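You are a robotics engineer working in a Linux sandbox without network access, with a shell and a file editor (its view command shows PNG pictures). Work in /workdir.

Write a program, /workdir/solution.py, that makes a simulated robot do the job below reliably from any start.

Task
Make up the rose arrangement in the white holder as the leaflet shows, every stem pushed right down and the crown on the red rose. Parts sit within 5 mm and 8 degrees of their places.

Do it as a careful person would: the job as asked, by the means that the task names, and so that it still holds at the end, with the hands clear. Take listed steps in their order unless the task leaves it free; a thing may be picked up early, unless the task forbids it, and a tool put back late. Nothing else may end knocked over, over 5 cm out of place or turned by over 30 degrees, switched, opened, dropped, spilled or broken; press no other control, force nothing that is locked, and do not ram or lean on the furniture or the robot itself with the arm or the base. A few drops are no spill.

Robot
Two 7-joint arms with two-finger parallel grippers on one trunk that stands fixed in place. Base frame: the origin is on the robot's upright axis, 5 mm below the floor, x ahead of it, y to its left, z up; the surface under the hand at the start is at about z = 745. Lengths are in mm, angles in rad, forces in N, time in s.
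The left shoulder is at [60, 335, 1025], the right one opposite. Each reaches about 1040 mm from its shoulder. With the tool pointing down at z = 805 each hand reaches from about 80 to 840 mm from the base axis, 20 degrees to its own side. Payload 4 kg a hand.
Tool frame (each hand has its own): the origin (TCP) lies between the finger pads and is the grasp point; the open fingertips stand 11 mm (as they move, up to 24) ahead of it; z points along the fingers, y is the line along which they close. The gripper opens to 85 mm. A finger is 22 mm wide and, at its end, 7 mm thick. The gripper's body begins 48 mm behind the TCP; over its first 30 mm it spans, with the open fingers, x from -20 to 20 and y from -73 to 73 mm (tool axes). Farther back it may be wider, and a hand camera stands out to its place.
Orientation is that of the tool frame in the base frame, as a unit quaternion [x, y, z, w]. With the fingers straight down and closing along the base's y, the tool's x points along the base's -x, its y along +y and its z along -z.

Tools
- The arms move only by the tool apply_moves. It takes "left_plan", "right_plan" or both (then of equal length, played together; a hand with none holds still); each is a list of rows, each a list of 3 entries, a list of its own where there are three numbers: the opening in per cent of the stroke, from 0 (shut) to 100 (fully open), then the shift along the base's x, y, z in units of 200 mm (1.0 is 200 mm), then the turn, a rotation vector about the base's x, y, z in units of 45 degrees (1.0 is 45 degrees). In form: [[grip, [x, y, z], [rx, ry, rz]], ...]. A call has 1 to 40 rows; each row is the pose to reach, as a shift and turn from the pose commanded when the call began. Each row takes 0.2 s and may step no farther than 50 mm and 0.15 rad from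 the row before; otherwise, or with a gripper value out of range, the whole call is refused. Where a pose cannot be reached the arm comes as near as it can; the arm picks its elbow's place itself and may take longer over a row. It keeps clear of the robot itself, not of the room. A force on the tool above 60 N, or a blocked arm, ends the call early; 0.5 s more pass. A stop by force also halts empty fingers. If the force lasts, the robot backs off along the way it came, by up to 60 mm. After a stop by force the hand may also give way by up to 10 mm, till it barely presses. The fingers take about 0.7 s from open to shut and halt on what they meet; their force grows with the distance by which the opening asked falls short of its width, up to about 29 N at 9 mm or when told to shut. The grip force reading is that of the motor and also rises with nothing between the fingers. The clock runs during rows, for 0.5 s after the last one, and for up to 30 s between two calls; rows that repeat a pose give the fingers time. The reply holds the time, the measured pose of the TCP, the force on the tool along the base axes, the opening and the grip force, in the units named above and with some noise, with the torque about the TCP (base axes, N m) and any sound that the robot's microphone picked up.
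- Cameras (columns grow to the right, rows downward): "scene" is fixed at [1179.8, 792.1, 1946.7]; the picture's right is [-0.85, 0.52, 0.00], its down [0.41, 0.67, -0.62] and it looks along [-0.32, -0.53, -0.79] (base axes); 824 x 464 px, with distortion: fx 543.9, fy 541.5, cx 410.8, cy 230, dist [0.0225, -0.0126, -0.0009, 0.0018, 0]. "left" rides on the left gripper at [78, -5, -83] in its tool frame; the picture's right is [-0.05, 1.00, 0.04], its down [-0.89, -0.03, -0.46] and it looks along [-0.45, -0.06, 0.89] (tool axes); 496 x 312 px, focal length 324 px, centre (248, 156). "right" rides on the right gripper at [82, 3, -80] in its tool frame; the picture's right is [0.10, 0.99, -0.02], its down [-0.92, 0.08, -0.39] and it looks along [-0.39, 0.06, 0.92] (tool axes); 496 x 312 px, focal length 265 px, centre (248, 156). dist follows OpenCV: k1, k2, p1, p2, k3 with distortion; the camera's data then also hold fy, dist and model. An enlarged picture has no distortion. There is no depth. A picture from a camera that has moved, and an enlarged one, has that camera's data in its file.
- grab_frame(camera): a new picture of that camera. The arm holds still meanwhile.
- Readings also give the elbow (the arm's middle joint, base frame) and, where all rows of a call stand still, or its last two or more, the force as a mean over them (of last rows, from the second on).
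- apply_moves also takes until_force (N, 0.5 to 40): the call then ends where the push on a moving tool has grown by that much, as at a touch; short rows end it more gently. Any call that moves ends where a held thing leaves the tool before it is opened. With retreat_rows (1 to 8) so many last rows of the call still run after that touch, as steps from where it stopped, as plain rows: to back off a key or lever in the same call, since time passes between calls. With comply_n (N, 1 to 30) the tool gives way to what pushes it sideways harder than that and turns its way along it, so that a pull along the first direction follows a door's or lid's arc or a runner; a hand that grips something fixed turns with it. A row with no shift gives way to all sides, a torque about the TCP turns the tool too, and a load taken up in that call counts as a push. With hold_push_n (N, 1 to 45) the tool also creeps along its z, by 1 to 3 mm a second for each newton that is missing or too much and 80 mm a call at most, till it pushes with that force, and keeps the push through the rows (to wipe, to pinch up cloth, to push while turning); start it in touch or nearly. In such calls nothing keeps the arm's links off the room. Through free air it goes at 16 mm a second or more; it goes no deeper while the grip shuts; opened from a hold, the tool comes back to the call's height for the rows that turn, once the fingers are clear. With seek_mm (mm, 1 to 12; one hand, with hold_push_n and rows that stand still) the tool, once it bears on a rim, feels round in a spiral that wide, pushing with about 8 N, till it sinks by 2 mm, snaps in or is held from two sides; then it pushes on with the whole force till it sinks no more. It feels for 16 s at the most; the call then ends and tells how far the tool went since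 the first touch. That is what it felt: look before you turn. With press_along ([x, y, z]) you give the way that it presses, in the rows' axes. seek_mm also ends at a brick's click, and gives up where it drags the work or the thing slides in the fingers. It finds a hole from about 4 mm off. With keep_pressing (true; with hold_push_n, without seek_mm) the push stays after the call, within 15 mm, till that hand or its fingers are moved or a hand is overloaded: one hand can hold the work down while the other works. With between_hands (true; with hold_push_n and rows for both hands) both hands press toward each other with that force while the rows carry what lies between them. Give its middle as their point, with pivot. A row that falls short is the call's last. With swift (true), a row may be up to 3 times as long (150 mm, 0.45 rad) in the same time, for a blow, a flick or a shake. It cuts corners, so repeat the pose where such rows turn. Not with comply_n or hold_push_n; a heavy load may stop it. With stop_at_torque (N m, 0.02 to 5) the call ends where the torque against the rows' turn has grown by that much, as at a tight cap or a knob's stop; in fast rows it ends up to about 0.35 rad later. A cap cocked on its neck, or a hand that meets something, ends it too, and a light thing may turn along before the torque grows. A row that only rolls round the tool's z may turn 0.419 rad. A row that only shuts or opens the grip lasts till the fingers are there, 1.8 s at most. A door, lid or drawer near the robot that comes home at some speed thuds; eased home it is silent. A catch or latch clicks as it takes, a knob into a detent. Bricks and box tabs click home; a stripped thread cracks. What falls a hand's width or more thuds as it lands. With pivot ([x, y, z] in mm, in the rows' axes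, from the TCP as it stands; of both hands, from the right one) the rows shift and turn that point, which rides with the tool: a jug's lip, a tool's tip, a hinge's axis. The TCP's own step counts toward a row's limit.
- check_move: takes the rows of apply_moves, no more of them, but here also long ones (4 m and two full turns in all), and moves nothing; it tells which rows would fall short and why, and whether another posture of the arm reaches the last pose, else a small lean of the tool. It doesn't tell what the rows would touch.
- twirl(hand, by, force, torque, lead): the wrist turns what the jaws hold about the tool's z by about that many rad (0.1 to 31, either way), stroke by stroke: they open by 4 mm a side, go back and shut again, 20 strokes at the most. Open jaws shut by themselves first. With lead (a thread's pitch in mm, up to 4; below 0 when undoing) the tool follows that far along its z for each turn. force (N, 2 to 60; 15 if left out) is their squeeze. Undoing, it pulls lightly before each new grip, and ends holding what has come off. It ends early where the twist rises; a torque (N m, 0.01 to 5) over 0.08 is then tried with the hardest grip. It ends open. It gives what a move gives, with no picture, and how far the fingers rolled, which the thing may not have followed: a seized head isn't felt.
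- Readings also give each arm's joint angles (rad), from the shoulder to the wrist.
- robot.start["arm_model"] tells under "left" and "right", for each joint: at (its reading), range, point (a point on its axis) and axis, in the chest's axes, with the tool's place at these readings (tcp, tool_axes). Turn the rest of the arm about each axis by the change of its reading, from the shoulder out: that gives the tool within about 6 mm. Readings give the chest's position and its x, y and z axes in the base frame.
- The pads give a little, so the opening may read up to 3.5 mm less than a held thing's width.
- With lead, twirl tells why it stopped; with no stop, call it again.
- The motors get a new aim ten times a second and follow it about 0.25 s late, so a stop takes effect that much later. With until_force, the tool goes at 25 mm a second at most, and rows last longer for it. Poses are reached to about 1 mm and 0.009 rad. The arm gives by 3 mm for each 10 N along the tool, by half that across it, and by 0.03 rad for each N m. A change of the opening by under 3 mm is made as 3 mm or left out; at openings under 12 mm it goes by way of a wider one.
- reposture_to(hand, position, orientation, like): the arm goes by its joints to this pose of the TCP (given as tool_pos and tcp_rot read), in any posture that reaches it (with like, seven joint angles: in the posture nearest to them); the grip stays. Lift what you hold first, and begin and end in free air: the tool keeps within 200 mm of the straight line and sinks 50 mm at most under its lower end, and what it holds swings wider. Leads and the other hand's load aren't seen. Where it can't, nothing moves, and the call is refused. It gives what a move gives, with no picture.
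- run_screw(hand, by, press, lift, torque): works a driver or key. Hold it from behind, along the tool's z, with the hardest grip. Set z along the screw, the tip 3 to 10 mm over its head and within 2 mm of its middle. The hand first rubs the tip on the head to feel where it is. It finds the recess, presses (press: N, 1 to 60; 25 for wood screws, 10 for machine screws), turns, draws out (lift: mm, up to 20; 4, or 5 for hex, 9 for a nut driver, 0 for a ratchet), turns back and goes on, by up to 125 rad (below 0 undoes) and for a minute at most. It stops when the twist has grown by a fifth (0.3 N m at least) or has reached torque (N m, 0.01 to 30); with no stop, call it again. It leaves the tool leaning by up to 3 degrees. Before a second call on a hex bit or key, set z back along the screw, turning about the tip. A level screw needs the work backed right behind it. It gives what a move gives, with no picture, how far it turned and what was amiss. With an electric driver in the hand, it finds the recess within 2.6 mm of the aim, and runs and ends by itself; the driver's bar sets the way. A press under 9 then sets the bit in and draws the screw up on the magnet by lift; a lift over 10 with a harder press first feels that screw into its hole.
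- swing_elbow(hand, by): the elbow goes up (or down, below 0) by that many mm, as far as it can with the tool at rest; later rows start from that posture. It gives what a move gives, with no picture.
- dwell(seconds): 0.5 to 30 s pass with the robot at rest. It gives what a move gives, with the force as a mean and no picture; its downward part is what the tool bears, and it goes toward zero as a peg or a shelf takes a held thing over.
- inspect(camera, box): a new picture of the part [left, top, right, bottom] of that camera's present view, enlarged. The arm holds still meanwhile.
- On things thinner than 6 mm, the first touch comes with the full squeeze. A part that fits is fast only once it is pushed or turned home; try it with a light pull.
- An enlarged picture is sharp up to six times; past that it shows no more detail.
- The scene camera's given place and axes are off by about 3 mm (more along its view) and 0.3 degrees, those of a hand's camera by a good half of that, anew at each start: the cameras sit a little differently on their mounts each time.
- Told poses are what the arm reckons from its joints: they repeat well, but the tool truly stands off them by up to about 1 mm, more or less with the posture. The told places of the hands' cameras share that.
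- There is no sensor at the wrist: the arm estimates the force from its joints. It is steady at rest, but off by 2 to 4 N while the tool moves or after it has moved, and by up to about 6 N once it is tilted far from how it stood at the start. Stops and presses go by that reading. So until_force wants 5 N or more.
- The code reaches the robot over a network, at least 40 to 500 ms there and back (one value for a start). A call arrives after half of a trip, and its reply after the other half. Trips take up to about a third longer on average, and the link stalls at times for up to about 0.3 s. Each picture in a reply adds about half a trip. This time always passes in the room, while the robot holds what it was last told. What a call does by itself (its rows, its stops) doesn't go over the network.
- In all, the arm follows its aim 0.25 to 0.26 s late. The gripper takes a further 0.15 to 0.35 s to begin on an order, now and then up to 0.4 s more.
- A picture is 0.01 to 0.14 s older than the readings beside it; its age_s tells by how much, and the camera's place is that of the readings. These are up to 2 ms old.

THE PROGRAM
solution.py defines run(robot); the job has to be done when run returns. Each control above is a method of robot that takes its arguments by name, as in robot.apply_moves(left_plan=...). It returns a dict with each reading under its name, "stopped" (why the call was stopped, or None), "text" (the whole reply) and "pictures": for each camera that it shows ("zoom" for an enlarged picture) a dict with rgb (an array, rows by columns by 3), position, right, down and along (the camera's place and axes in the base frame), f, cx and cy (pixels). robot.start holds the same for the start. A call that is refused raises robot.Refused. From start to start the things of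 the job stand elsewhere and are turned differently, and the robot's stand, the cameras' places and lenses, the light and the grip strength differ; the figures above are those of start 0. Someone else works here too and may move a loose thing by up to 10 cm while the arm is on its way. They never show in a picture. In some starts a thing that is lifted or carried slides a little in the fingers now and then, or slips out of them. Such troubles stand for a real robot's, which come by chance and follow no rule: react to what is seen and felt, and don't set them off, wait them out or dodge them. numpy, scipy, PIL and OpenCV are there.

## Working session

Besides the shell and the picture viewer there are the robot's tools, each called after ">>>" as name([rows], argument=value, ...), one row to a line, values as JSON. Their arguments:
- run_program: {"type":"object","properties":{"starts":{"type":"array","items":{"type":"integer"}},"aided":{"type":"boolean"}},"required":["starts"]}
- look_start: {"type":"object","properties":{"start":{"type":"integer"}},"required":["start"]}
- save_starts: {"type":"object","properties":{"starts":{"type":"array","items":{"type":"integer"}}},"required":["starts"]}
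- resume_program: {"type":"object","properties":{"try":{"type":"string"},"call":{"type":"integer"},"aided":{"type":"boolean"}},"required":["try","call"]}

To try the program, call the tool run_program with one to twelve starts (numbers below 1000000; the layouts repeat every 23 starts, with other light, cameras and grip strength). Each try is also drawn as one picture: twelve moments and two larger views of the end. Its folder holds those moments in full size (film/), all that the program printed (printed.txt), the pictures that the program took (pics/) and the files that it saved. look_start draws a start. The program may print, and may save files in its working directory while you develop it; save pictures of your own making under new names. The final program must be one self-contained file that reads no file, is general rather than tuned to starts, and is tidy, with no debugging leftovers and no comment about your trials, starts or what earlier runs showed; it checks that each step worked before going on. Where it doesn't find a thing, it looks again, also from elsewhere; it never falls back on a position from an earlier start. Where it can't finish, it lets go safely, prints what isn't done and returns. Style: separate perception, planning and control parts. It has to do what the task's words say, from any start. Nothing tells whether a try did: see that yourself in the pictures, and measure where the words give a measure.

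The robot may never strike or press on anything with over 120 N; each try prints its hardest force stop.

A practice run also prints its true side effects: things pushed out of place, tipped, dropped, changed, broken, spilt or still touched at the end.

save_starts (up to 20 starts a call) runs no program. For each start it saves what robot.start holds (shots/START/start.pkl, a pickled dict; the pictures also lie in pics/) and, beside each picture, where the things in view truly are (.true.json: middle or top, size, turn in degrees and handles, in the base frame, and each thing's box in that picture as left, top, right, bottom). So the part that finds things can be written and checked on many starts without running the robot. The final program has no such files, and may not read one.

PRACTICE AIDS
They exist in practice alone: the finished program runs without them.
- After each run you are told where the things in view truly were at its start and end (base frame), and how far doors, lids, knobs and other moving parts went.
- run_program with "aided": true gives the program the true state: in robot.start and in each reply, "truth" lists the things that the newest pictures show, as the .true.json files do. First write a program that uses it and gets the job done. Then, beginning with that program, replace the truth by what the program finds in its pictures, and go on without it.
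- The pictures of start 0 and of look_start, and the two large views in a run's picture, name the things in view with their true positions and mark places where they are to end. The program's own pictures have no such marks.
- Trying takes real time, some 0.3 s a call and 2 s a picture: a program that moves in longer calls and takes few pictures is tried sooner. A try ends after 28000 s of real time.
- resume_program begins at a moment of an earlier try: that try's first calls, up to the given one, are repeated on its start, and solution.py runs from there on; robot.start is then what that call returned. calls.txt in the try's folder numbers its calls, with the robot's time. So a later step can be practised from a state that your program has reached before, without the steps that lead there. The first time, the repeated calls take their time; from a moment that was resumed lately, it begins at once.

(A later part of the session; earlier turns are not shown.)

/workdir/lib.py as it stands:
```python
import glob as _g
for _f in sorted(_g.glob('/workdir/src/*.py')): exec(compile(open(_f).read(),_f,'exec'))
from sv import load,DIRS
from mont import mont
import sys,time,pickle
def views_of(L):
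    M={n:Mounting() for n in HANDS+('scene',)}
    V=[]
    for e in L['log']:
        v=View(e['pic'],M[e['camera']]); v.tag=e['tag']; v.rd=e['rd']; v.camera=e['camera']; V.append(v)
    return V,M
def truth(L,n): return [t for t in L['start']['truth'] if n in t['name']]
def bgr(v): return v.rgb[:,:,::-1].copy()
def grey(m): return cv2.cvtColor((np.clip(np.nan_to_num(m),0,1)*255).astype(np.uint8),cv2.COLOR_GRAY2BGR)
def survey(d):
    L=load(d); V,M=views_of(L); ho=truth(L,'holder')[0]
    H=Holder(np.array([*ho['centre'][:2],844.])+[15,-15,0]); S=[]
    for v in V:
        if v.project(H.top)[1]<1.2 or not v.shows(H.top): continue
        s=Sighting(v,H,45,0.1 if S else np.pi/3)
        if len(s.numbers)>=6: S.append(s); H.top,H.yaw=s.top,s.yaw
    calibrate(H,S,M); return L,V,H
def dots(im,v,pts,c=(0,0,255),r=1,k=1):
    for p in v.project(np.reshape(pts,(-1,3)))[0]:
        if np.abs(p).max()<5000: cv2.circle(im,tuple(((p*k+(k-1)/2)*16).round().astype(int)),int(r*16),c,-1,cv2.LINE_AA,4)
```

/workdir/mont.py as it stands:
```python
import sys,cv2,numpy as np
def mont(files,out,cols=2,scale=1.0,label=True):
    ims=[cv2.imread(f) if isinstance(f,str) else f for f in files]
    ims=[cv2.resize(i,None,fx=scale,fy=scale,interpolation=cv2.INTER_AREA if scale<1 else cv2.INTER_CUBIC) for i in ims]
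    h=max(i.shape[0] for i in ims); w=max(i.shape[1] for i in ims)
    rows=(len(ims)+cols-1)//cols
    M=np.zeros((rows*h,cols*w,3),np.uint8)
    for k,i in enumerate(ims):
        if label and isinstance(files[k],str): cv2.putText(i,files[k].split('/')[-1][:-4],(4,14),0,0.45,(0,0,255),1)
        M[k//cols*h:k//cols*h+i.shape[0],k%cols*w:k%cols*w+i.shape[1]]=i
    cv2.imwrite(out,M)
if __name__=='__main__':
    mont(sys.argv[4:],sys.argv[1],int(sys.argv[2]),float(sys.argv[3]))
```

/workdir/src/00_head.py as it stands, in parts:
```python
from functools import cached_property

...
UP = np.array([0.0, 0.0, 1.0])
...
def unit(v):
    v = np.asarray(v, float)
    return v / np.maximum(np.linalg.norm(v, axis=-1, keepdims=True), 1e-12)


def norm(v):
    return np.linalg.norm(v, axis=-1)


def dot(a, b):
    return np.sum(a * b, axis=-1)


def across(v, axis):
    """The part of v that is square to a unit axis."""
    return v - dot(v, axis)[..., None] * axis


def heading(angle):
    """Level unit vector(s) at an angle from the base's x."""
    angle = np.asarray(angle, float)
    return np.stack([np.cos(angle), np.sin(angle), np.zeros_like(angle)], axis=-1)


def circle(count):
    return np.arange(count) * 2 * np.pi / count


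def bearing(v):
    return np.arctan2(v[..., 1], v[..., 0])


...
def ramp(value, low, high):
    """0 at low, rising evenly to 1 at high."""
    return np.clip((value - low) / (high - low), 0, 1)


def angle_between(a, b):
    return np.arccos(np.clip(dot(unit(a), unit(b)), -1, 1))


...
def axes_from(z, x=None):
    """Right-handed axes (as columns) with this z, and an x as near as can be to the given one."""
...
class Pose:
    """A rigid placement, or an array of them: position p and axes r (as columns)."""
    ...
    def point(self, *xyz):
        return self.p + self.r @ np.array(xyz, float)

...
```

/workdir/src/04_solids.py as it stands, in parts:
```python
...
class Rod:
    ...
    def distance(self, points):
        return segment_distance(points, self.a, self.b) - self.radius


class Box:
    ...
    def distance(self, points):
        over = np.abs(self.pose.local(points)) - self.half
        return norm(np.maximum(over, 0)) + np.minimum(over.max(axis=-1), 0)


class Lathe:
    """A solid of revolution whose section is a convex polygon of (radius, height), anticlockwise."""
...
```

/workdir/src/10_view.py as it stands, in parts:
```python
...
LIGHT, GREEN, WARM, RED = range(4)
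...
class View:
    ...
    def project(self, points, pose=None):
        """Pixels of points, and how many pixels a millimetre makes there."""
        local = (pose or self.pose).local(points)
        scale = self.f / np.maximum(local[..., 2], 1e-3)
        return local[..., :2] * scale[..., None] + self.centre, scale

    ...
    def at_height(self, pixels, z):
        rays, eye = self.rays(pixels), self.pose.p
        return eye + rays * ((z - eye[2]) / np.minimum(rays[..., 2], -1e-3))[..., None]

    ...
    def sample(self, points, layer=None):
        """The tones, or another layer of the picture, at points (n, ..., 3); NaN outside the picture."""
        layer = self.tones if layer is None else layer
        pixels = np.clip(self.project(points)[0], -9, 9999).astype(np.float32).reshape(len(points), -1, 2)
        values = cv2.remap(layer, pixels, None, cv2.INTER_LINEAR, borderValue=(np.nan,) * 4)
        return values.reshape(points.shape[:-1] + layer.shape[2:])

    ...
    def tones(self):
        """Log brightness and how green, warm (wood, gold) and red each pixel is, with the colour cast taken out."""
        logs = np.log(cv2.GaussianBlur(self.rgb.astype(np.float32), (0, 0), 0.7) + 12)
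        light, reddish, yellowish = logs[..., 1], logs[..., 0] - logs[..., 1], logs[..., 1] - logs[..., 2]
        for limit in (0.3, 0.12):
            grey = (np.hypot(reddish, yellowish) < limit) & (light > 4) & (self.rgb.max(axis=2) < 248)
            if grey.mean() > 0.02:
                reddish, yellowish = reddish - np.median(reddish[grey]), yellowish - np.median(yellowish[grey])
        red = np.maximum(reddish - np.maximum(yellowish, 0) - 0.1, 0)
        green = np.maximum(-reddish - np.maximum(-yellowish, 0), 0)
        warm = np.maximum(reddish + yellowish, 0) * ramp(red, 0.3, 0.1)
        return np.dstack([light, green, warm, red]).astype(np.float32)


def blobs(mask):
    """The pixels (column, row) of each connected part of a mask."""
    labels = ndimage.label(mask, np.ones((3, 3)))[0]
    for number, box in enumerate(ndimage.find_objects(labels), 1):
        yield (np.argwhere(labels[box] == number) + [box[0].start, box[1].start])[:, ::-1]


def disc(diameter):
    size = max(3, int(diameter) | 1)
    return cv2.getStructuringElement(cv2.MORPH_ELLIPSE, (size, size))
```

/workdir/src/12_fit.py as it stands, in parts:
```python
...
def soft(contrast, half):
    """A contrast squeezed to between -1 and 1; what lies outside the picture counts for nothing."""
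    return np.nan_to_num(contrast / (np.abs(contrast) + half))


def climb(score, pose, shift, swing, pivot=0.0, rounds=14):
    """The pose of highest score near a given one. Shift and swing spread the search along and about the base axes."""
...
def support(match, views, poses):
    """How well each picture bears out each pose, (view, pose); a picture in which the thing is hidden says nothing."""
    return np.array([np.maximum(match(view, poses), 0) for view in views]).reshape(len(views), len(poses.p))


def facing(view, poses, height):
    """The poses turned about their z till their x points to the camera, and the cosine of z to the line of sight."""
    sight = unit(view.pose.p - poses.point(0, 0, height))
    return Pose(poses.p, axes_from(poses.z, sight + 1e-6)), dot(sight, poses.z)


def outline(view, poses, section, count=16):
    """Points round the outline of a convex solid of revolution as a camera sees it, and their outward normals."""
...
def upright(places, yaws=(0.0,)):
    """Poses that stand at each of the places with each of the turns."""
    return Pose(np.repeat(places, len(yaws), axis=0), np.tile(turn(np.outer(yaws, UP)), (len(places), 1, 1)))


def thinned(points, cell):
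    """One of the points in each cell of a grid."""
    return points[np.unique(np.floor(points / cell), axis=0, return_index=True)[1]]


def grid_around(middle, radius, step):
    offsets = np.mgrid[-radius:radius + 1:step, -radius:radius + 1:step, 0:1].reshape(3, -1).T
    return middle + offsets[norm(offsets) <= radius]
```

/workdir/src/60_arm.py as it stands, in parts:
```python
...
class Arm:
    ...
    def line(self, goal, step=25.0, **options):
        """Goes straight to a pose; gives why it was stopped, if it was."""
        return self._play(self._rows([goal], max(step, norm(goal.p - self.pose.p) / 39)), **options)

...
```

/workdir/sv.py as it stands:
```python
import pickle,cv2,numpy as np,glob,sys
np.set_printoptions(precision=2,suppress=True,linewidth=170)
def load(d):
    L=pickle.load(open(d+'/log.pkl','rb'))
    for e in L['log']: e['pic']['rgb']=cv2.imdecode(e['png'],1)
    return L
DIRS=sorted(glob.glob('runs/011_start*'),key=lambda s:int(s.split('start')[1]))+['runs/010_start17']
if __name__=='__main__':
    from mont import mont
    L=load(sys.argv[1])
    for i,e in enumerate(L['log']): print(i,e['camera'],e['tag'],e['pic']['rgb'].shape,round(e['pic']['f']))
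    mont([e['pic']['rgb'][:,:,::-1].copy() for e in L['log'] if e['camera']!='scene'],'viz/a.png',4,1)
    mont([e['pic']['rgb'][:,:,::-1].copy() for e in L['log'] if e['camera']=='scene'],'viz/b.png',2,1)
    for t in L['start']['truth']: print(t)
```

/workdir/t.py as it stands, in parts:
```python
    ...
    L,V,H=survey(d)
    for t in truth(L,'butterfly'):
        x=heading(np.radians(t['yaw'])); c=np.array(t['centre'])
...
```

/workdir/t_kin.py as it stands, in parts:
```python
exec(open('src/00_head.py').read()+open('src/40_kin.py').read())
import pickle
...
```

View /workdir/viz/a.png

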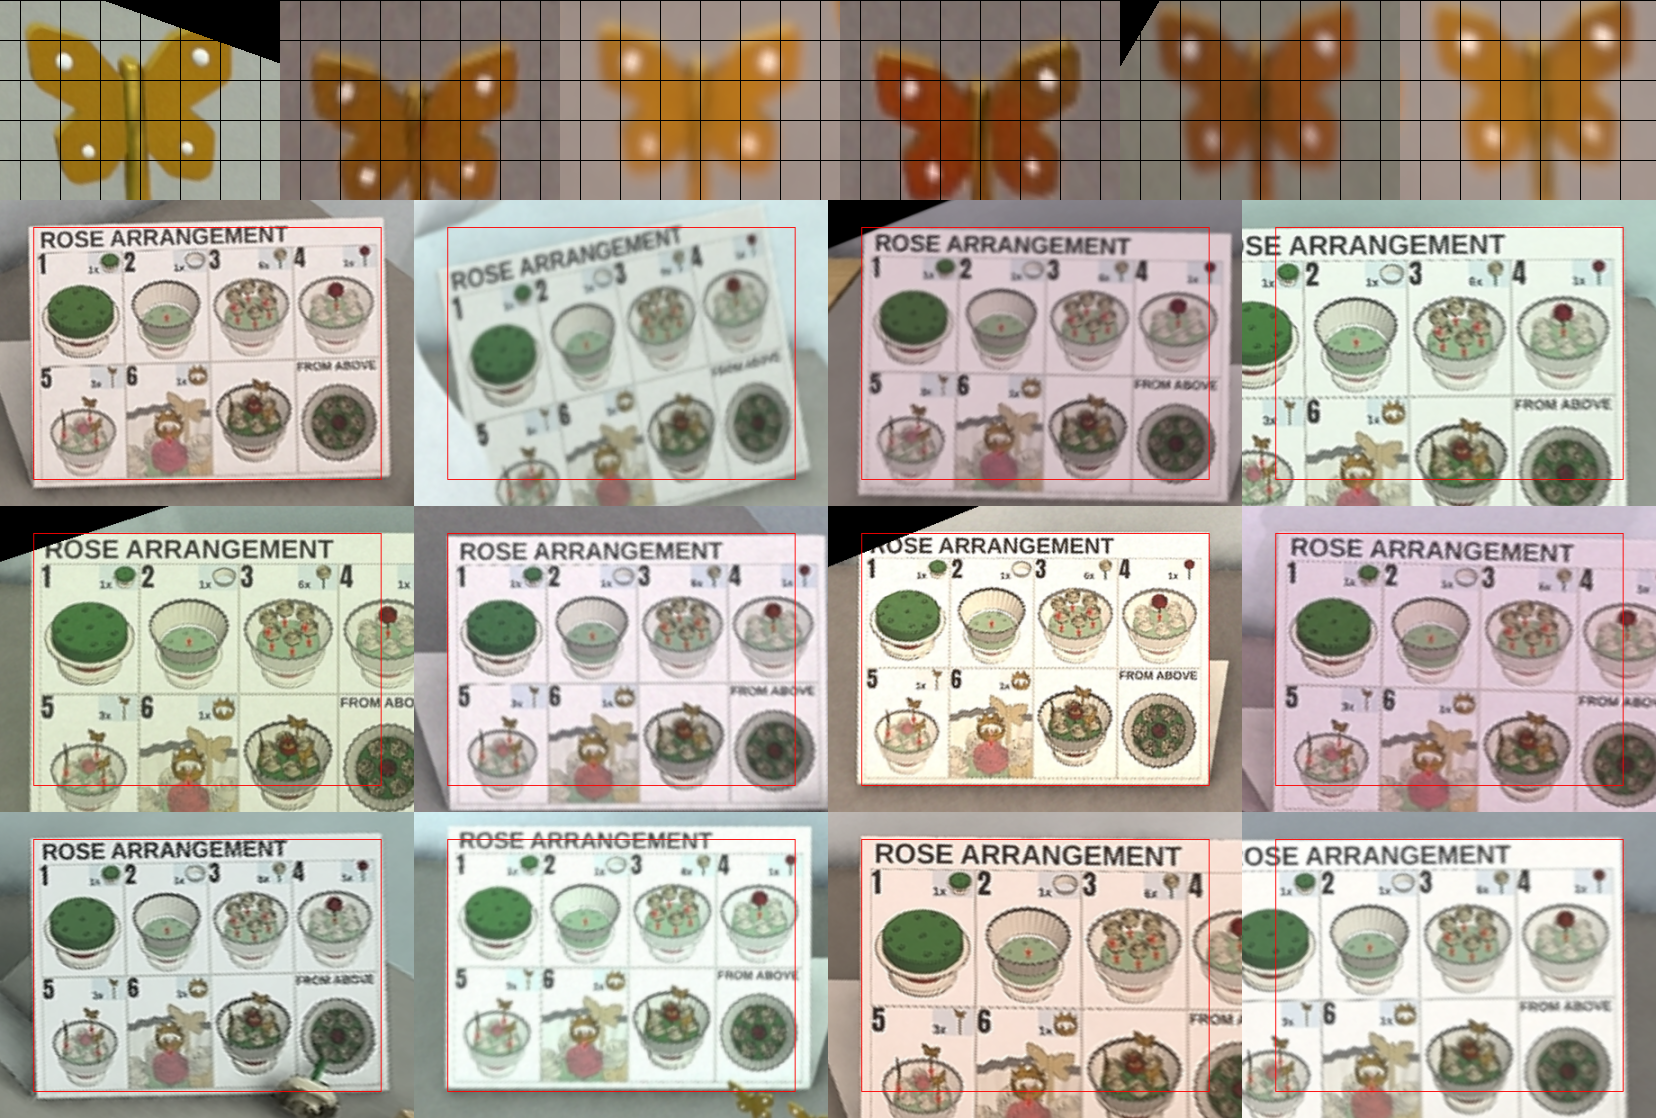

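```bash
cd /workdir && cat > src/16_kinds.py <<'EOF'


# ---------------------------------------------------------------- Perception: the parts of the set
# A part's pose has its origin at the stem's tip or in the middle of the foot, and its z towards the top.

STEM_RADIUS = 2.75


def stem_match(view, poses, tone, length, hidden=0.0):
    """How clearly a picture shows a stem of that tone, and how clearly it ends at the tip."""
    poses, cosine = facing(view, poses, 0)
    heights = np.linspace(4, length - 4, 7)
    probes = np.array([(0, y, h) for h in heights for y in (-4.6, -1.2, 1.2, 4.6)])
    values = view.sample(poses.place(probes))[..., tone].reshape(-1, 7, 4)
    ridge = soft(np.minimum(values[..., 1] - values[..., 0], values[..., 2] - values[..., 3]), 0.08)
    in_sight = ramp(length - np.reshape(hidden, (-1, 1)) - heights, 0, 6)
    onward = unit(across(poses.z, unit(view.pose.p - poses.p)))[:, None]
    end = view.sample(poses.point(0, 0, 2)[:, None] + np.array([[-4.0], [0]]) * onward)[..., tone]
    return (np.sum(ridge * in_sight, axis=1) / np.maximum(in_sight.sum(axis=1), 3),
            soft(end[:, 1] - end[:, 0], 0.08) * in_sight[:, 0])


class Rose:
    tone = GREEN

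    def __init__(self, colour, scale):
        self.name, self.red = colour + " rose", colour == "red"
        self.length = scale * (113.7 if self.red else 89.1)
        self.stem, self.middle, self.radius = self.length - 43.5 * scale, self.length - 23 * scale, 22.3 * scale
        self.head = scale * np.array([(0, -42), (7, -42), (19, -34), (22.3, -27), (22, -16), (10, 0), (0, 0)]) + [0, self.length]

    def solids(self, pose):
        return [Lathe(pose, self.head), Rod(pose.point(0, 0, STEM_RADIUS), pose.point(0, 0, self.stem), STEM_RADIUS)]

    def head_match(self, view, poses):
        edge, normals = outline(view, poses, self.head[2:])
        middle = poses.point(0, 0, self.middle + 4)[:, None]
        inside, outside = view.sample(edge - 2.5 * normals), view.sample(edge + 2.5 * normals)
        face = view.sample(middle + (edge - middle) * np.resize([0.3, 0.65], 16)[:, None])
        if self.red:
            return soft(inside - outside, 0.15)[..., RED].mean(axis=1) * 0.6 + soft(face[..., RED], 0.1).mean(axis=1) * 0.4
        step = soft(np.abs(inside - outside) @ [1, 2, 1.5, 2], 0.25).mean(axis=1)
        tinted = ramp(face[..., WARM], 0.02, 0.08) * ramp(face[..., WARM], 0.55, 0.4)
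        cream = tinted * ramp(face[..., GREEN] + face[..., RED], 0.15, 0.05)
        return 1.2 * step * np.nan_to_num(cream).mean(axis=1)

    def match(self, view, poses):
        turned, cosine = facing(view, poses, self.stem)
        hidden = np.maximum(0, self.radius * cosine / np.sqrt(1.0001 - cosine ** 2) - 13)
        ridge, end = stem_match(view, poses, GREEN, self.stem, hidden)
        calyx = view.sample(turned.place(10 * heading(np.linspace(-1.4, 1.4, 5)) + (self.stem + 4) * UP))
        calyx = soft(calyx[..., GREEN], 0.08).mean(axis=1) * ramp(cosine, 0.45, 0.15)
        return 0.4 * ridge + 0.15 * end + 0.1 * calyx + 0.4 * self.head_match(view, poses)


class Butterfly:
    """Its wings spread along its x."""

    name, tone = "butterfly", WARM
    WING = np.array([(4, 104), (8, 97), (13, 95), (19, 98), (19.5, 108), (15, 112), (24, 120), (24.6, 131), (22, 134), (12, 130), (4, 122)])

    def __init__(self, scale):
        self.length, self.stem, self.middle, self.radius = scale * np.array([134.5, 96, 116, 24.6])
        corners = scale * np.insert(self.WING, 1, 0, axis=1)
        edge, normals = (corners[1:] + corners[:-1]) / 2, unit(np.cross([0, 1, 0], np.diff(corners, axis=0)))
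        self.edge, self.normals = (np.vstack([half, half * [-1, 1, 1]]) for half in (edge, normals))

    def solids(self, pose):
        wings = Box(Pose(pose.point(0, 0, self.middle), pose.r), [self.radius, 3, self.length - self.middle])
        return [wings, Rod(pose.point(0, 0, STEM_RADIUS), pose.point(0, 0, self.stem), STEM_RADIUS)]

    def head_match(self, view, poses):
        inside, outside = (view.sample(poses.place(self.edge + side * self.normals))[..., WARM] for side in (-2, 2.5))
        return soft(inside - outside, 0.2).mean(axis=1)

    def match(self, view, poses):
        ridge, end = stem_match(view, poses, WARM, self.stem)
        return 0.4 * ridge + 0.05 * end + 0.6 * self.head_match(view, poses)


class Crown:
    name = "crown"

    def __init__(self, scale):
        self.length, self.middle, self.radius = scale * np.array([20.9, 10, 18.2])
        self.section = scale * np.array([(0, 0), (15.6, 0), (18.2, 20.9), (0, 20.9)])
        self.band = scale * np.array([(0, 0), (15.6, 0), (16.5, 12), (0, 12)])
        self.pearls = scale * (16.6 * heading(circle(48)) + 19.2 * UP)

    def solids(self, pose):
        return [Lathe(pose, self.section)]

    def match(self, view, poses):
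        edge, normals = outline(view, poses, self.band, 20)
        inside, outside = (view.sample(edge + side * normals)[..., WARM] for side in (-1.2, 2.5))
        turned = facing(view, poses, self.middle)[0]
        wall = view.sample(turned.place(self.band[1, 0] * heading(circle(16)) + 5 * UP))[..., WARM]
        light = view.sample(turned.place(self.pearls))
        light = np.nan_to_num(light[..., LIGHT] - light[..., WARM])
        beaded = np.abs(light @ np.exp(8j * circle(48))) / 48
        return 0.45 * soft(inside - outside, 0.2).mean(axis=1) + 0.3 * soft(wall, 0.3).mean(axis=1) + 0.4 * soft(beaded, 0.1)


class Frill:
    name = "frill"

    def __init__(self, scale):
        self.length, self.middle, self.radius = scale * np.array([66.4, 63, 107])
        self.foot, self.slope = 81 * scale, np.radians(21)
        self.section = np.array([(0, 0), (self.foot + 3, 0), (self.radius + 3, self.length), (0, self.length)])

    def solids(self, pose):
        return [Lathe(pose, [*self.section[1:3], *(self.section[2:0:-1] - [6, 0])])]

    def match(self, view, poses, width=6.0):
        """Its rim is a black zigzag, between white pleats and whatever lies beyond."""
        ways = heading(circle(91))
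        rim = poses.place(self.radius * ways + self.middle * UP)
        normals = unit(np.cross(np.cross(UP, ways) @ np.swapaxes(poses.r, -1, -2), rim - view.pose.p))
        light = [view.sample(rim + side * normals)[..., LIGHT] for side in (-width, -width / 6, width / 6, width)]
        return 1.3 * soft(np.minimum(light[0], light[3]) - (light[1] + light[2]) / 2, 0.4).mean(axis=1)


class Block:
    """The wooden block that the stems stand in."""

    name, middle = "block", 0.0
    ROSE_HOLES = [(-35.5, -85.5), (35.5, -85.5), (-71, -22.6), (0, -22.6), (71, -22.6), (-35.5, 40), (35.5, 40)]
    PICK_HOLES = [(-69, 96.5), (0, 96.5), (69, 96.5)]

    def __init__(self, scale):
        self.half = scale * np.array([94.8, 113.8, 19])
        self.bottoms = scale * np.insert(self.ROSE_HOLES + self.PICK_HOLES, 2, 5.8, axis=1)

    def solids(self, pose):
        return [Box(Pose(pose.point(0, 0, self.half[2]), pose.r), self.half)]

    def match(self, view, poses, width=3.0):
        normals = np.repeat(heading(circle(4)), 8, axis=0)
        foot = (normals + np.cross(UP, normals) * np.tile(np.linspace(-0.85, 0.85, 8), 4)[:, None]) * self.half
        foot, normals = poses.place(foot), normals @ np.swapaxes(poses.r, -1, -2)
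        edge = foot + 2 * self.half[2] * UP * (dot(normals, view.pose.p - foot) < 0)[..., None]
        step = soft((view.sample(edge - width * normals) - view.sample(edge + width * normals))[..., WARM], 0.15)
        mouths = poses.place(self.bottoms * [1, 1, 0] + 2 * self.half[2] * UP)
        around = view.sample(mouths[:, :, None] + 9 * heading(circle(4)))[..., LIGHT].min(axis=2)
        return step.mean(axis=1) + 0.5 * np.maximum(soft(around - view.sample(mouths)[..., LIGHT], 0.3), 0).mean(axis=1)


class Leaflet:
    """A folded board that stands like a tent. Its pose is in the middle of the ridge, with x from the print to the back."""

    name, middle = "leaflet", 0.0
    WIDTH, SPREAD = 1.575, 0.56
    PRINTS = [(0.138, 0.68, 0.085, GREEN, 1), (0.372, 0.11, 0.05, RED, 1), (0.862, 0.726, 0.02, RED, 1), (0.859, 0.218, 0.085, LIGHT, -1)]

    def __init__(self, table):
        self.table = table

    def solids(self, pose):
        height = pose.p[2] - self.table
        slants = [height * (side * self.SPREAD * pose.x - UP) for side in (-1, 1)]
        return [Box(Pose(pose.p + slant / 2, axes_from(slant, pose.y)), [self.WIDTH * height / 2 + 4, 5, norm(slant) / 2 + 4])
                for slant in slants]

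    def match(self, view, poses):
        def tones(right, up):
            right, up = np.broadcast_arrays(right, up)
            face = np.stack([self.SPREAD * (up - 1), self.WIDTH * (0.5 - right), up - 1], axis=-1)
            return view.sample(poses.p[:, None] + (poses.p[:, 2] - self.table)[:, None, None] * (face @ np.swapaxes(poses.r, -1, -2)))

        total, ring, run = 0, heading(circle(8)) * [1, 1.37, 0], np.linspace(0.08, 0.92, 8)
        for right, up, radius, tone, sign in self.PRINTS:
            inside, outside = (tones(right + size * ring[:, 0], up + size * ring[:, 1]) for size in (0.6 * radius, radius + 0.03))
            total = total + 0.18 * soft(sign * (inside - outside)[..., tone], 0.15).mean(axis=1)
        for inner, outer in ((0.01, -0.015), (0.99, 1.015)):
            steps = np.hstack([tones(inner, run) - tones(outer, run), tones(run, inner) - tones(run, outer)])
            total = total + 0.2 * soft(steps[..., LIGHT], 0.15).mean(axis=1)
        return total


class Thing:
    def __init__(self, kind, pose):
        self.kind, self.pose = kind, pose

    middle = property(lambda self: self.pose.point(0, 0, self.kind.middle))

    def solids(self):
        return self.kind.solids(self.pose)


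def solids_of(things):
    return [solid for thing in things for solid in thing.solids()]


def distance_to(solids, points):
    return np.min([solid.distance(points) for solid in solids] + [np.full(points.shape[:-1], np.inf)], axis=0)
EOF
cat > src/18_find.py <<'EOF'


# ---------------------------------------------------------------- Perception: finding things

def fit(match, views, seeds, shift, swing, pivot=0.0, tries=1, penalty=lambda poses: 0):
    """The pose near one of the seeds that the pictures bear out best, and how well each does."""
    def score(poses):
        return support(match, views, poses).sum(axis=0) - penalty(poses)

    if seeds.p.ndim == 1:
        seeds = seeds[None]
    found = [climb(score, seeds[k], shift, swing, pivot) for k in np.argsort(-score(seeds))[:tries]]
    best = max(found, key=lambda pose: score(pose[None])[0])
    return best, support(match, views, best[None])[:, 0]


def patches(views, tone, level, height, smallest, largest):
    """Middles of the patches of a tone that have a fitting area (mm2), taken to be at a height."""
    places = []
    for view in views:
        for pixels in blobs(view.tones[..., tone] > level):
            if len(pixels) > 8:
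                place = view.at_height(pixels.mean(axis=0), height)
                if smallest < len(pixels) / view.project(place)[1] ** 2 < largest:
                    places.append(place)
    return np.reshape(places, (-1, 3))


def find_leaflet(views, holder):
    kind, seeds = Leaflet(holder.table), []
    right, up = kind.PRINTS[0][:2]
    for height in range(225, 320, 15):
        places = patches(views, GREEN, 0.15, holder.table + up * height, 900, 9000)
        prints = upright(thinned(places[norm(places - holder.top) < 650], 8), circle(48))
        seeds.append(prints @ Pose(-height * np.array([kind.SPREAD * (up - 1), kind.WIDTH * (0.5 - right), up - 1]), np.eye(3)))
    seeds = joined(seeds)
    if not len(seeds.p):
        return None
    pose, seen = fit(kind.match, views, seeds, 10, [0, 0, 0.06], tries=3)
    return Thing(kind, pose) if seen.max() > 0.4 else None


def find_block(views, kind, near, radius):
    places = grid_around(near, radius, 12)
    square = grid_around(2 * kind.half[2] * UP, 90, 30)
    wooden = np.max([np.mean(view.sample(places[:, None] + square)[..., WARM] > 0.25, axis=1) for view in views], axis=0)
    if wooden.max() < 0.5:
        return None
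    seeds = upright(places[wooden >= 0.5], circle(36)[:18])
    rough = fit(lambda view, poses: kind.match(view, poses, 12), views, seeds, [8, 8, 0], [0, 0, 0.08])[0]
    pose, seen = fit(kind.match, views, upright(rough.p[None], bearing(rough.x) + circle(2)), [3, 3, 0], [0, 0, 0.03], tries=2)
    return Thing(kind, pose) if seen.max() > 0.4 else None


def find_frill(views, kind, near, radius):
    rough = fit(lambda view, poses: kind.match(view, poses, 14), views, upright(grid_around(near, radius, 7)), [4, 4, 0], 0)[0]
    pose, seen = fit(kind.match, views, rough, [2, 2, 0], 0)
    return Thing(kind, pose) if seen.max() > 0.3 else None


def find_crown(views, kind, near, radius, solids):
    places = patches(views, WARM, 0.3, near[2] + kind.middle, 80, 1500)
    places = places[(norm(places - near) < radius) & (distance_to(solids, places) > 10)]
    if not len(places):
        return None
    seeds = upright((places[:, None] + grid_around(-kind.middle * UP, 12, 3)).reshape(-1, 3))
    pose, seen = fit(kind.match, views, seeds, [2, 2, 0], 0)
    return Thing(kind, pose) if seen.max() > 0.4 else None


def stem_points(views, tone, near, radius, height, solids):
    """Points in the room that two or more pictures show on something thin of that tone."""
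    layers = []
    for view in views:
        layer = view.tones[..., tone]
        layers.append(cv2.morphologyEx(layer, cv2.MORPH_TOPHAT, disc(14 * view.f / norm(view.pose.p - near))))
    found = [np.zeros((0, 3))]
    for view, layer in zip(views, layers):
        crest = (layer > 0.09) & (layer > 0.85 * cv2.dilate(layer, disc(5)))
        pixels = thinned(np.argwhere(crest)[:, ::-1], 5 * view.f / norm(view.pose.p - near))
        pixels = pixels[norm(view.at_height(pixels, near[2]) - near) < radius]
        if len(pixels) and len(views) > 1:
            points = np.stack([view.at_height(pixels, near[2] + z) for z in np.arange(1, height, 2.0)], axis=1)
            votes = sum(soft(other.sample(points, thin), 0.1) * (angle_between(other.pose.p - points, view.pose.p - points) > 0.2)
                        for other, thin in zip(views, layers))
            found.append(points[(votes > 0.45) & (votes >= ndimage.maximum_filter1d(votes, 11)) & (votes > 0.6 * votes.max(axis=1, keepdims=True))])
    points = thinned(np.vstack(found), 3)
    return points[distance_to(solids, points) > -1]


def find_loose(views, kinds, near, radius, solids, height=100):
    """Stemmed parts of the kinds that lie about in any attitude; near is on the table."""
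    tone = kinds[0].tone
    views = [view.copy() for view in views]
    points = stem_points(views, tone, near, radius, height, solids)
    spans = norm(points[:, None] - points)
    first, second = np.nonzero((spans > 9) & (spans < 50))
    lines = thinned(np.hstack([points[first], 20 * unit(points[second] - points[first])]), 3)
    lines = lines[::len(lines) // 12000 + 1]
    if not len(lines):
        return []
    seeds = Pose(lines[:, :3] - lines[:, 3:] / 8, axes_from(lines[:, 3:], np.cross(UP, lines[:, 3:]) + 1e-6))
    stems = support(lambda view, poses: sum(stem_match(view, poses, tone, 30)), views, seeds).sum(axis=0)
    order = np.argsort(-stems)
    seeds, found = seeds[order[np.unique(np.floor(lines[order] / 6), axis=0, return_index=True)[1]]], []
    while len(seeds.p):
        fits = []
        for kind in kinds:
            def buried(poses):
                ends = poses.place([(0, 0, 3), (0, 0, kind.middle)])
                room = np.minimum(distance_to(solids + solids_of(found), ends), ends[..., 2] - near[2])
                return 0.1 * np.maximum(0, [0, 0.7 * kind.radius * (tone == GREEN)] - room).sum(axis=1)

            fits.append((kind, *fit(kind.match, views, seeds, 2.5, 0.1, kind.stem / 2, 2, buried)))
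        kind, pose, seen = max(fits, key=lambda entry: entry[2].sum())
        if DEBUG: print('   ', kind.name, pose.p, seen)
        if np.sort(seen)[-2] < 0.3 or seen.max() < 0.45:
            break
        found.append(Thing(kind, pose))
        for view in views:
            view.erase(tone, pose.p, pose.point(0, 0, kind.stem), 5)
            view.erase(tone, pose.point(0, 0, kind.stem + 14), found[-1].middle, kind.radius)
        seeds = seeds[distance_to(found[-1].solids(), seeds.p) > 4]
    return found


def find_standing(views, block, cream, red, butterfly, others):
    """The roses and butterflies that stand in the block's holes."""
    found = []
    for number, tip in enumerate(block.pose.place(block.kind.bottoms)):
        kinds = (cream, red) if number < len(Block.ROSE_HOLES) else (butterfly,)
        fits = [(kind, *fit_standing(views, kind, Pose(tip, block.pose.r))) for kind in kinds]
        kind, pose, seen = max(fits, key=lambda entry: entry[2].sum())
        thing = Thing(kind, pose)
        if DEBUG: print('   ', number, kind.name, pose.p, seen)
        if np.sort(seen)[-2:].mean() > 0.4 and distance_to(solids_of(others), thing.middle) > 12:
            found.append(thing)
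    return found


def fit_standing(views, kind, pose):
    """How a part leans in the hole that holds its tip."""
    return fit(kind.head_match, views, pose, 0.5, [0.03, 0.03, 0.1],
               penalty=lambda poses: 10 * np.maximum(0, angle_between(poses.z, UP) - 0.08) + 0.05 * norm(poses.p - pose.p) ** 2)


DEBUG = False
EOF
python3 - <<'EOF'
s=open('src/00_head.py').read()
s=s.replace("from functools","import copy\nfrom functools")
s+='''

def joined(poses):
    """Several arrays of poses as one."""
    return Pose(np.vstack([pose.p.reshape(-1, 3) for pose in poses]), np.vstack([pose.r.reshape(-1, 3, 3) for pose in poses]))
'''
open('src/00_head.py','w').write(s)
s=open('src/10_view.py').read()
s=s.replace('''        return np.dstack([light, green, warm, red]).astype(np.float32)
''','''        return np.dstack([light, green, warm, red]).astype(np.float32)

    def copy(self):
        twin = copy.copy(self)
        twin.tones = self.tones.copy()
        return twin

    def erase(self, tone, start, end, radius):
        """Takes a tone out along a rod that has been accounted for."""
        pixels, scale = self.project(np.array([start, end]))
        if np.abs(pixels).max() < 5000:
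            mask = np.zeros(self.tones.shape[:2], np.uint8)
            cv2.line(mask, *map(tuple, pixels.round().astype(int).tolist()), 1, int(2 * radius * scale.max()) + 1)
            self.tones[mask > 0, tone] = 0
''')
open('src/10_view.py','w').write(s)
EOF
cat >> lib.py <<'EOF'
def draw(v,things,k=1):
    im=cv2.resize(bgr(v),None,fx=k,fy=k,interpolation=cv2.INTER_CUBIC)
    for t in things:
        if t is None: continue
        for s in t.solids():
            if isinstance(s,Lathe):
                if isinstance(t.kind,Frill): dots(im,v,t.pose.place(t.kind.radius*heading(circle(40))+t.kind.middle*UP),(0,0,255),1,k)
                else: dots(im,v,outline(v,s.pose[None],s.section,24)[0],(255,0,0) if 'red' in t.kind.name else (0,0,255),1,k)
            elif isinstance(s,Rod): dots(im,v,np.linspace(s.a,s.b,4),(255,0,255),1,k)
            else: dots(im,v,s.pose.place(np.array(np.meshgrid(*[[-1,1]]*3)).reshape(3,-1).T*s.half),(255,0,0),1.5,k)
    return im
def compare(L,things):
    T=[t for t in L['start']['truth'] if 'holder' not in t['name'] and any(w in t['name'] for w in ('rose','butterfly','crown','frill','stem block'))]; out=[]
    for t in things:
        if t is None: out.append('NONE'); continue
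        if t.kind.name=='leaflet': continue
        c=t.pose.point(0,0,t.kind.half[2] if t.kind.name=='block' else t.kind.length/2); C=[x for x in T if t.kind.name.split()[0] in x['name']]
        x=min(C,key=lambda x:norm(x['centre']-c)) if C else None
        if x is None or norm(x['centre']-c)>15: out.append('EXTRA %s %s'%(t.kind.name,c.round())); continue
        T.remove(x); out.append('%s%.1f/%d'%(t.kind.name[:3],norm(x['centre']-c),np.degrees(angle_between(t.pose.z,UP))-x['tilt']))
    return ' '.join(out+['MISSING %s %s t%d'%(x['name'],x['centre'],x['tilt']) for x in T])
EOF
cat > t_find.py <<'EOF'
import lib
from lib import *
ims=[]; lib.DEBUG=len(sys.argv)>1
for d in DIRS:
    if len(sys.argv)>1 and d.split('start')[1] not in sys.argv[1:]: continue
    L,V,H=survey(d); s=H.scale; foot=np.r_[H.top[:2],H.table]; T=[time.time()]
    W=[v for v in V if v.camera!='scene' and abs(v.f-L['start']['pictures'][v.camera]['f'])<1]+V[-2:]
    leaf=find_leaflet(W,H); T.append(time.time()); block=find_block(W,Block(s),foot,450); T.append(time.time()); frill=find_frill(W,Frill(s),foot,450); T.append(time.time())
    fixed=H.solids()+solids_of([x for x in (leaf,block,frill) if x]); crown=find_crown(W,Crown(s),foot,450,fixed); T.append(time.time())
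    cr,rd=Rose('cream',s),Rose('red',s); loose=find_loose(W,[cr,rd],block.pose.p,480,fixed); T.append(time.time())
    st=find_standing(W,block,cr,rd,Butterfly(s),loose); T.append(time.time())
    th=[leaf,block,frill,crown]+loose+st; print(d,np.diff(T).round(1),leaf and (leaf.pose.p[2]-H.table).round(),'\n   ',compare(L,th),flush=True); ims.append(draw(V[-1],th))
mont(ims[:12],'viz/a.png',3,.8)
EOF
python3 t_find.py
```

```text
runs/011_start0 [ 0.8  0.7  2.6  0.2 12.3  1.3] 251.0 
    blo2.5/0 fri2.1/0 cro1.2/0 cre1.8/-2 cre1.9/1 cre0.7/2 EXTRA cream rose [ 836. -250.  786.] EXTRA cream rose [ 913. -189.  787.] EXTRA cream rose [ 824. -215.  821.] EXTRA red rose [ 554. -246.  835.] EXTRA cream rose [ 922. -190.  810.] EXTRA cream rose [ 841. -221.  790.] EXTRA cream rose [656. -58. 785.] EXTRA cream rose [ 537. -133.  795.] cre1.5/-1 cre1.5/1 cre0.9/1 but1.3/1 but2.0/0 but1.7/1 MISSING red stem rose [548.0, -259.0, 808.0] t3
runs/011_start1 [0.9 0.7 2.7 0.2 5.  1.2] 267.0 
    blo2.2/0 NONE cro1.4/0 red1.7/0 cre2.9/1 cre1.5/-1 EXTRA cream rose [848.   8. 773.] EXTRA cream rose [816.  13. 815.] cre0.5/0 cre1.8/0 cre1.5/0 EXTRA cream rose [ 484. -176.  792.] cre1.7/-1 but1.8/0 but1.7/0 but1.7/0 MISSING pleated frill [460.0, 409.0, 775.0] t0
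runs/011_start3 [0.8 0.6 2.5 0.2 4.9 1.2] 255.0 
    blo0.3/0 fri1.2/0 cro0.8/0 red0.9/0 cre1.2/-1 EXTRA cream rose [801. 296. 775.] EXTRA cream rose [810. 422. 768.] cre1.0/0 cre1.4/-1 cre1.5/0 cre1.4/0 cre1.8/0 but1.1/0 but1.4/0 but2.6/0
runs/011_start7 [ 0.8  0.7  2.6  0.3 13.6  1.3] 287.0 
    blo1.1/0 fri3.5/0 cro1.7/0 cre2.5/1 cre1.8/-2 EXTRA cream rose [ 819. -182.  768.] EXTRA cream rose [884. -91. 784.] red0.8/-1 EXTRA cream rose [ 833. -215.  773.] cre3.2/-1 EXTRA cream rose [868. -59. 789.] EXTRA cream rose [581. -38. 788.] cre1.1/0 EXTRA red rose [ 484. -144.  801.] cre0.9/0 cre1.1/0 but2.4/1 but2.4/0 but2.5/0
runs/011_start8 [ 0.9  0.8  2.6  0.3 11.3  1.3] 277.0 
    blo0.9/0 fri0.9/0 cro0.9/0 cre2.0/3 cre1.6/-3 EXTRA cream rose [782. 221. 795.] cre2.4/1 EXTRA cream rose [765. 112. 782.] EXTRA cream rose [753. 219. 827.] EXTRA cream rose [789. 129. 784.] cre1.1/0 EXTRA cream rose [483. 195. 795.] red1.0/0 cre1.8/1 cre1.7/0 but3.5/0 but3.1/0 but1.8/0
runs/011_start9 [0.9 0.7 2.7 0.2 9.  1.4] 260.0 
    blo0.6/0 fri1.0/0 cro0.9/0 cre1.3/0 cre1.3/0 cre2.1/-4 EXTRA cream rose [ 702. -291.  783.] EXTRA cream rose [ 785. -216.  777.] EXTRA cream rose [ 712. -253.  778.] cre0.8/-1 cre1.1/-1 red0.9/1 cre1.4/0 but1.5/0 but0.6/0 but0.5/1
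runs/011_start10 [0.9 0.8 2.9 0.3 9.2 1.4] 246.0 
    blo0.7/0 fri0.8/0 cro1.2/0 red1.2/0 cre0.7/0 cre1.1/1 EXTRA cream rose [801. 130. 773.] EXTRA cream rose [778. 161. 782.] cre1.2/1 cre1.7/1 cre1.4/-2 EXTRA cream rose [430.  93. 790.] cre0.7/0 but3.5/0 but2.8/1 but2.9/1
runs/011_start12 [ 0.9  0.7  2.9  0.3 14.2  1.3] 270.0 
    blo1.1/0 fri0.9/0 cro1.5/0 cre1.4/0 cre1.6/0 red0.9/1 EXTRA cream rose [856. 313. 787.] EXTRA cream rose [837. 201. 771.] cre1.1/0 cre3.2/0 EXTRA cream rose [804. 235. 815.] EXTRA cream rose [793. 257. 838.] EXTRA cream rose [831. 335. 791.] EXTRA cream rose [813. 340. 824.] cre1.1/0 cre1.0/0 but2.9/0 but1.9/0 but2.8/0
runs/011_start14 [ 0.9  0.8  2.8  0.3 11.   1.3] 251.0 
    blo1.7/0 fri2.0/0 cro2.4/0 cre2.9/-2 cre2.3/1 EXTRA cream rose [713. 291. 774.] EXTRA cream rose [731. 386. 793.] cre1.4/-2 EXTRA cream rose [443. 296. 826.] EXTRA cream rose [721. 316. 794.] cre2.3/0 cre2.4/1 red1.9/0 EXTRA cream rose [525. 276. 795.] cre1.9/0 but1.7/0 but3.0/-1 but3.9/0
runs/011_start16 [1.  0.9 2.7 0.2 9.1 1.4] 256.0 
    EXTRA block [580. 120. 769.] fri0.6/0 cro1.6/0 cre1.7/1 cre2.4/2 cre2.4/2 EXTRA cream rose [842. 186. 790.] EXTRA cream rose [870. 197. 790.] EXTRA cream rose [873. 274. 790.] cre0.7/0 red0.2/0 cre0.7/-1 cre0.7/0 but2.0/0 but2.7/0 but2.7/0
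runs/011_start18 [ 0.9  0.8  2.9  0.3 12.2  1.5] 287.0 
    blo1.3/0 fri1.5/0 cro1.4/0 cre1.4/0 red2.3/-2 cre0.5/0 cre3.5/5 EXTRA cream rose [ 706. -402.  794.] EXTRA cream rose [ 777. -322.  781.] EXTRA cream rose [ 694. -362.  824.] EXTRA cream rose [ 749. -352.  794.] EXTRA cream rose [ 448. -166.  796.] cre1.4/0 cre2.2/0 EXTRA cream rose [ 412. -300.  797.] cre1.7/0 but3.6/-1 but1.9/0 but2.8/0
runs/011_start21 [ 1.   0.8  2.8  0.3 12.6  1.3] 275.0 
    blo1.0/0 fri0.6/0 cro0.4/0 cre0.7/0 cre1.7/1 cre5.7/0 EXTRA cream rose [ 849. -321.  785.] EXTRA cream rose [ 751. -362.  772.] EXTRA red rose [ 466. -239.  834.] EXTRA cream rose [ 761. -354.  811.] EXTRA cream rose [ 524. -142.  793.] EXTRA cream rose [ 596. -184.  793.] cre0.8/0 cre1.2/-1 cre0.8/0 but3.7/0 but0.9/0 but3.0/-1 MISSING red stem rose [459.0, -248.0, 805.0] t2
runs/010_start17 [ 1.   0.9  2.9  0.2 11.3  1.3] 275.0 
    blo1.4/0 fri1.6/0 cro1.1/0 cre1.1/0 cre1.2/0 cre1.5/0 cre1.3/-1 red2.8/0 EXTRA cream rose [ 900. -213.  774.] EXTRA cream rose [ 944. -138.  782.] EXTRA cream rose [ 869. -136.  828.] cre1.0/1 cre1.2/0 but3.5/0 but4.3/0 but3.5/0
```

```bash
cd /workdir && python3 t_find.py 21 14 7 | cut -c1-120
```

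```text
    cream rose [842.56 -23.29 758.68] [0.72 0.   0.65 0.59 0.66 0.73 0.31 0.8  0.67]
    cream rose [736.29 -13.4  737.97] [0.61 0.42 0.66 0.02 0.68 0.79 0.72 0.35 0.24]
    cream rose [ 814.87 -149.45  800.82] [0.58 0.   0.52 0.   0.   0.   0.53 0.65 0.55]
    cream rose [867.62 -61.78 815.91] [0.59 0.   0.56 0.27 0.   0.   0.   0.68 0.56]
    red rose [ 409.38 -168.12  741.77] [0.   0.   0.25 0.   0.72 0.03 0.22 0.77 0.62]
    cream rose [ 815.09 -184.09  801.98] [0.55 0.   0.49 0.   0.   0.   0.44 0.47 0.5 ]
    cream rose [328.5  -10.39 759.81] [0.   0.   0.   0.   0.31 0.63 0.   0.76 0.64]
    cream rose [855.83 -29.99 822.76] [0.52 0.   0.51 0.22 0.   0.   0.   0.59 0.55]
    cream rose [874.84  20.5  751.05] [0.28 0.3  0.25 0.23 0.21 0.08 0.   0.34 0.23]
    0 cream rose [507.81 -21.87 742.2 ] [0.   0.   0.   0.   0.42 0.   0.11 0.12 0.09]
    1 cream rose [457.84 -76.42 742.28] [0.   0.   0.01 0.   0.23 0.35 0.41 0.18 0.13]
    2 cream rose [580.71 -38.88 741.92] [0.44 0.   0.24 0.05 0.16 0.43 0.21 0.21 0.17]
    3 cream rose [530.89 -93.19 742.7 ] [0.35 0.   0.51 0.   0.83 0.69 0.   0.81 0.74]
    4 red rose [ 481.21 -147.5   741.92] [0.   0.   0.3  0.   0.26 0.   0.   0.42 0.4 ]
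    5 cream rose [ 603.64 -110.18  742.54] [0.   0.   0.83 0.04 0.82 0.79 0.83 0.85 0.77]
    6 cream rose [ 553.71 -164.16  742.3 ] [0.   0.   0.81 0.   0.82 0.24 0.82 0.81 0.75]
    7 butterfly [ 670.17 -123.87  742.49] [0.3  0.   0.71 0.   0.59 0.12 0.75 0.73 0.56]
    8 butterfly [ 621.79 -176.67  742.76] [0.   0.   0.54 0.   0.71 0.12 0.7  0.7  0.54]
    9 butterfly [ 573.41 -229.46  743.11] [0.   0.   0.   0.   0.73 0.25 0.58 0.63 0.49]
runs/011_start7 [ 0.9  0.8  2.9  0.3 14.8  1.4] 287.0 
    blo1.1/0 fri3.5/0 cro1.7/0 cre2.5/1 cre1.8/-2 EXTRA cream rose [ 819. -182.  768.] EXTRA cream rose [884. -91. 784.]
    cream rose [582.79 376.52 812.15] [0.75 0.74 0.79 0.29 0.7  0.47 0.67 0.51 0.43]
    cream rose [691.66 319.18 779.37] [0.72 0.78 0.72 0.   0.59 0.   0.72 0.73 0.63]
    cream rose [695.92 327.54 795.97] [0.39 0.17 0.37 0.   0.36 0.   0.33 0.47 0.4 ]
    cream rose [701.49 399.01 825.74] [0.51 0.38 0.53 0.   0.54 0.   0.   0.25 0.23]
    cream rose [259.79 250.99 763.97] [0.   0.   0.   0.   0.66 0.48 0.   0.58 0.42]
    cream rose [450.63 275.08 786.2 ] [0.14 0.12 0.17 0.18 0.17 0.19 0.04 0.64 0.48]
    cream rose [700.85 322.1  834.59] [0.35 0.5  0.19 0.   0.29 0.   0.34 0.14 0.13]
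    cream rose [711.69 412.55 791.86] [0.37 0.33 0.14 0.   0.45 0.   0.   0.17 0.16]
    0 cream rose [404.29 318.43 748.83] [0.91 0.18 0.   0.94 0.92 0.79 0.38 0.7  0.59]
    1 cream rose [382.73 249.68 748.55] [0.   0.   0.   0.09 0.17 0.12 0.14 0.29 0.3 ]
    2 cream rose [476.82 333.34 748.15] [0.35 0.   0.42 0.3  0.33 0.16 0.18 0.34 0.28]
    3 cream rose [454.54 264.12 749.31] [0.81 0.   0.73 0.38 0.84 0.76 0.58 0.73 0.69]
    4 red rose [432.34 194.76 748.36] [0.   0.   0.   0.   0.79 0.76 0.   0.78 0.74]
    5 cream rose [526.86 279.34 749.43] [0.24 0.   0.   0.   0.25 0.16 0.29 0.56 0.47]
    6 cream rose [504.93 209.79 747.77] [0.77 0.   0.17 0.   0.8  0.88 0.67 0.76 0.66]
    7 butterfly [592.56 294.4  748.8 ] [0.76 0.34 0.37 0.   0.81 0.28 0.03 0.73 0.59]
    8 butterfly [571.   227.11 748.02] [0.42 0.   0.   0.   0.8  0.1  0.24 0.68 0.54]
    9 butterfly [549.35 159.33 747.97] [0.   0.   0.   0.   0.81 0.11 0.16 0.66 0.51]
runs/011_start14 [ 0.9  0.8  3.1  0.3 11.4  1.4] 251.0 
    blo1.7/0 fri2.0/0 cro2.4/0 cre2.9/-2 cre2.3/1 EXTRA cream rose [713. 291. 774.] EXTRA cream rose [731. 386. 793.] cr
    cream rose [ 642.22 -115.63  762.77] [0.63 0.75 0.35 0.73 0.72 0.66 0.77 0.43 0.4 ]
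    cream rose [ 606.41 -127.02  763.15] [0.77 0.71 0.75 0.45 0.66 0.74 0.76 0.34 0.24]
    cream rose [ 364.59 -115.38  765.23] [0.01 0.   0.   0.66 0.34 0.17 0.24 0.75 0.6 ]
    cream rose [ 850.22 -285.08  814.27] [0.55 0.   0.47 0.13 0.   0.   0.   0.67 0.52]
    cream rose [ 766.51 -329.35  801.12] [0.44 0.   0.41 0.05 0.   0.   0.37 0.61 0.52]
    red rose [ 458.47 -249.94  776.51] [0.   0.   0.58 0.   0.07 0.27 0.56 0.51 0.18]
    cream rose [ 758.4  -317.99  841.25] [0.48 0.   0.45 0.   0.   0.   0.   0.52 0.38]
    cream rose [ 857.04 -291.58  777.25] [0.4  0.   0.39 0.26 0.   0.   0.   0.39 0.34]
    0 cream rose [ 527.44 -140.14  746.2 ] [0.   0.18 0.23 0.45 0.21 0.47 0.25 0.24 0.16]
    1 cream rose [ 463.33 -174.57  745.56] [0.   0.   0.   0.   0.2  0.05 0.23 0.3  0.23]
    2 cream rose [ 592.88 -181.48  746.14] [0.44 0.23 0.21 0.13 0.31 0.28 0.37 0.27 0.19]
    3 cream rose [ 526.4  -215.5   745.81] [0.81 0.   0.82 0.   0.83 0.83 0.8  0.77 0.7 ]
    4 red rose [ 460.79 -250.18  745.98] [0.   0.   0.71 0.   0.67 0.67 0.7  0.73 0.68]
    5 cream rose [ 589.76 -255.82  745.81] [0.   0.   0.81 0.83 0.81 0.88 0.84 0.75 0.71]
    6 cream rose [ 524.23 -290.69  746.14] [0.03 0.   0.82 0.   0.82 0.83 0.83 0.64 0.62]
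    7 butterfly [ 648.17 -291.4   746.53] [0.66 0.   0.75 0.   0.14 0.08 0.82 0.69 0.5 ]
    8 butterfly [ 584.62 -325.28  746.19] [0.42 0.   0.67 0.   0.22 0.12 0.8  0.63 0.46]
    9 butterfly [ 520.95 -358.96  746.27] [0.   0.   0.13 0.   0.   0.16 0.73 0.6  0.46]
runs/011_start21 [ 0.9  0.8  2.8  0.3 12.   1.4] 275.0 
    blo1.0/0 fri0.6/0 cro0.4/0 cre0.7/0 cre1.7/1 cre5.7/0 EXTRA cream rose [ 849. -321.  785.] EXTRA cream rose [ 751. -
```

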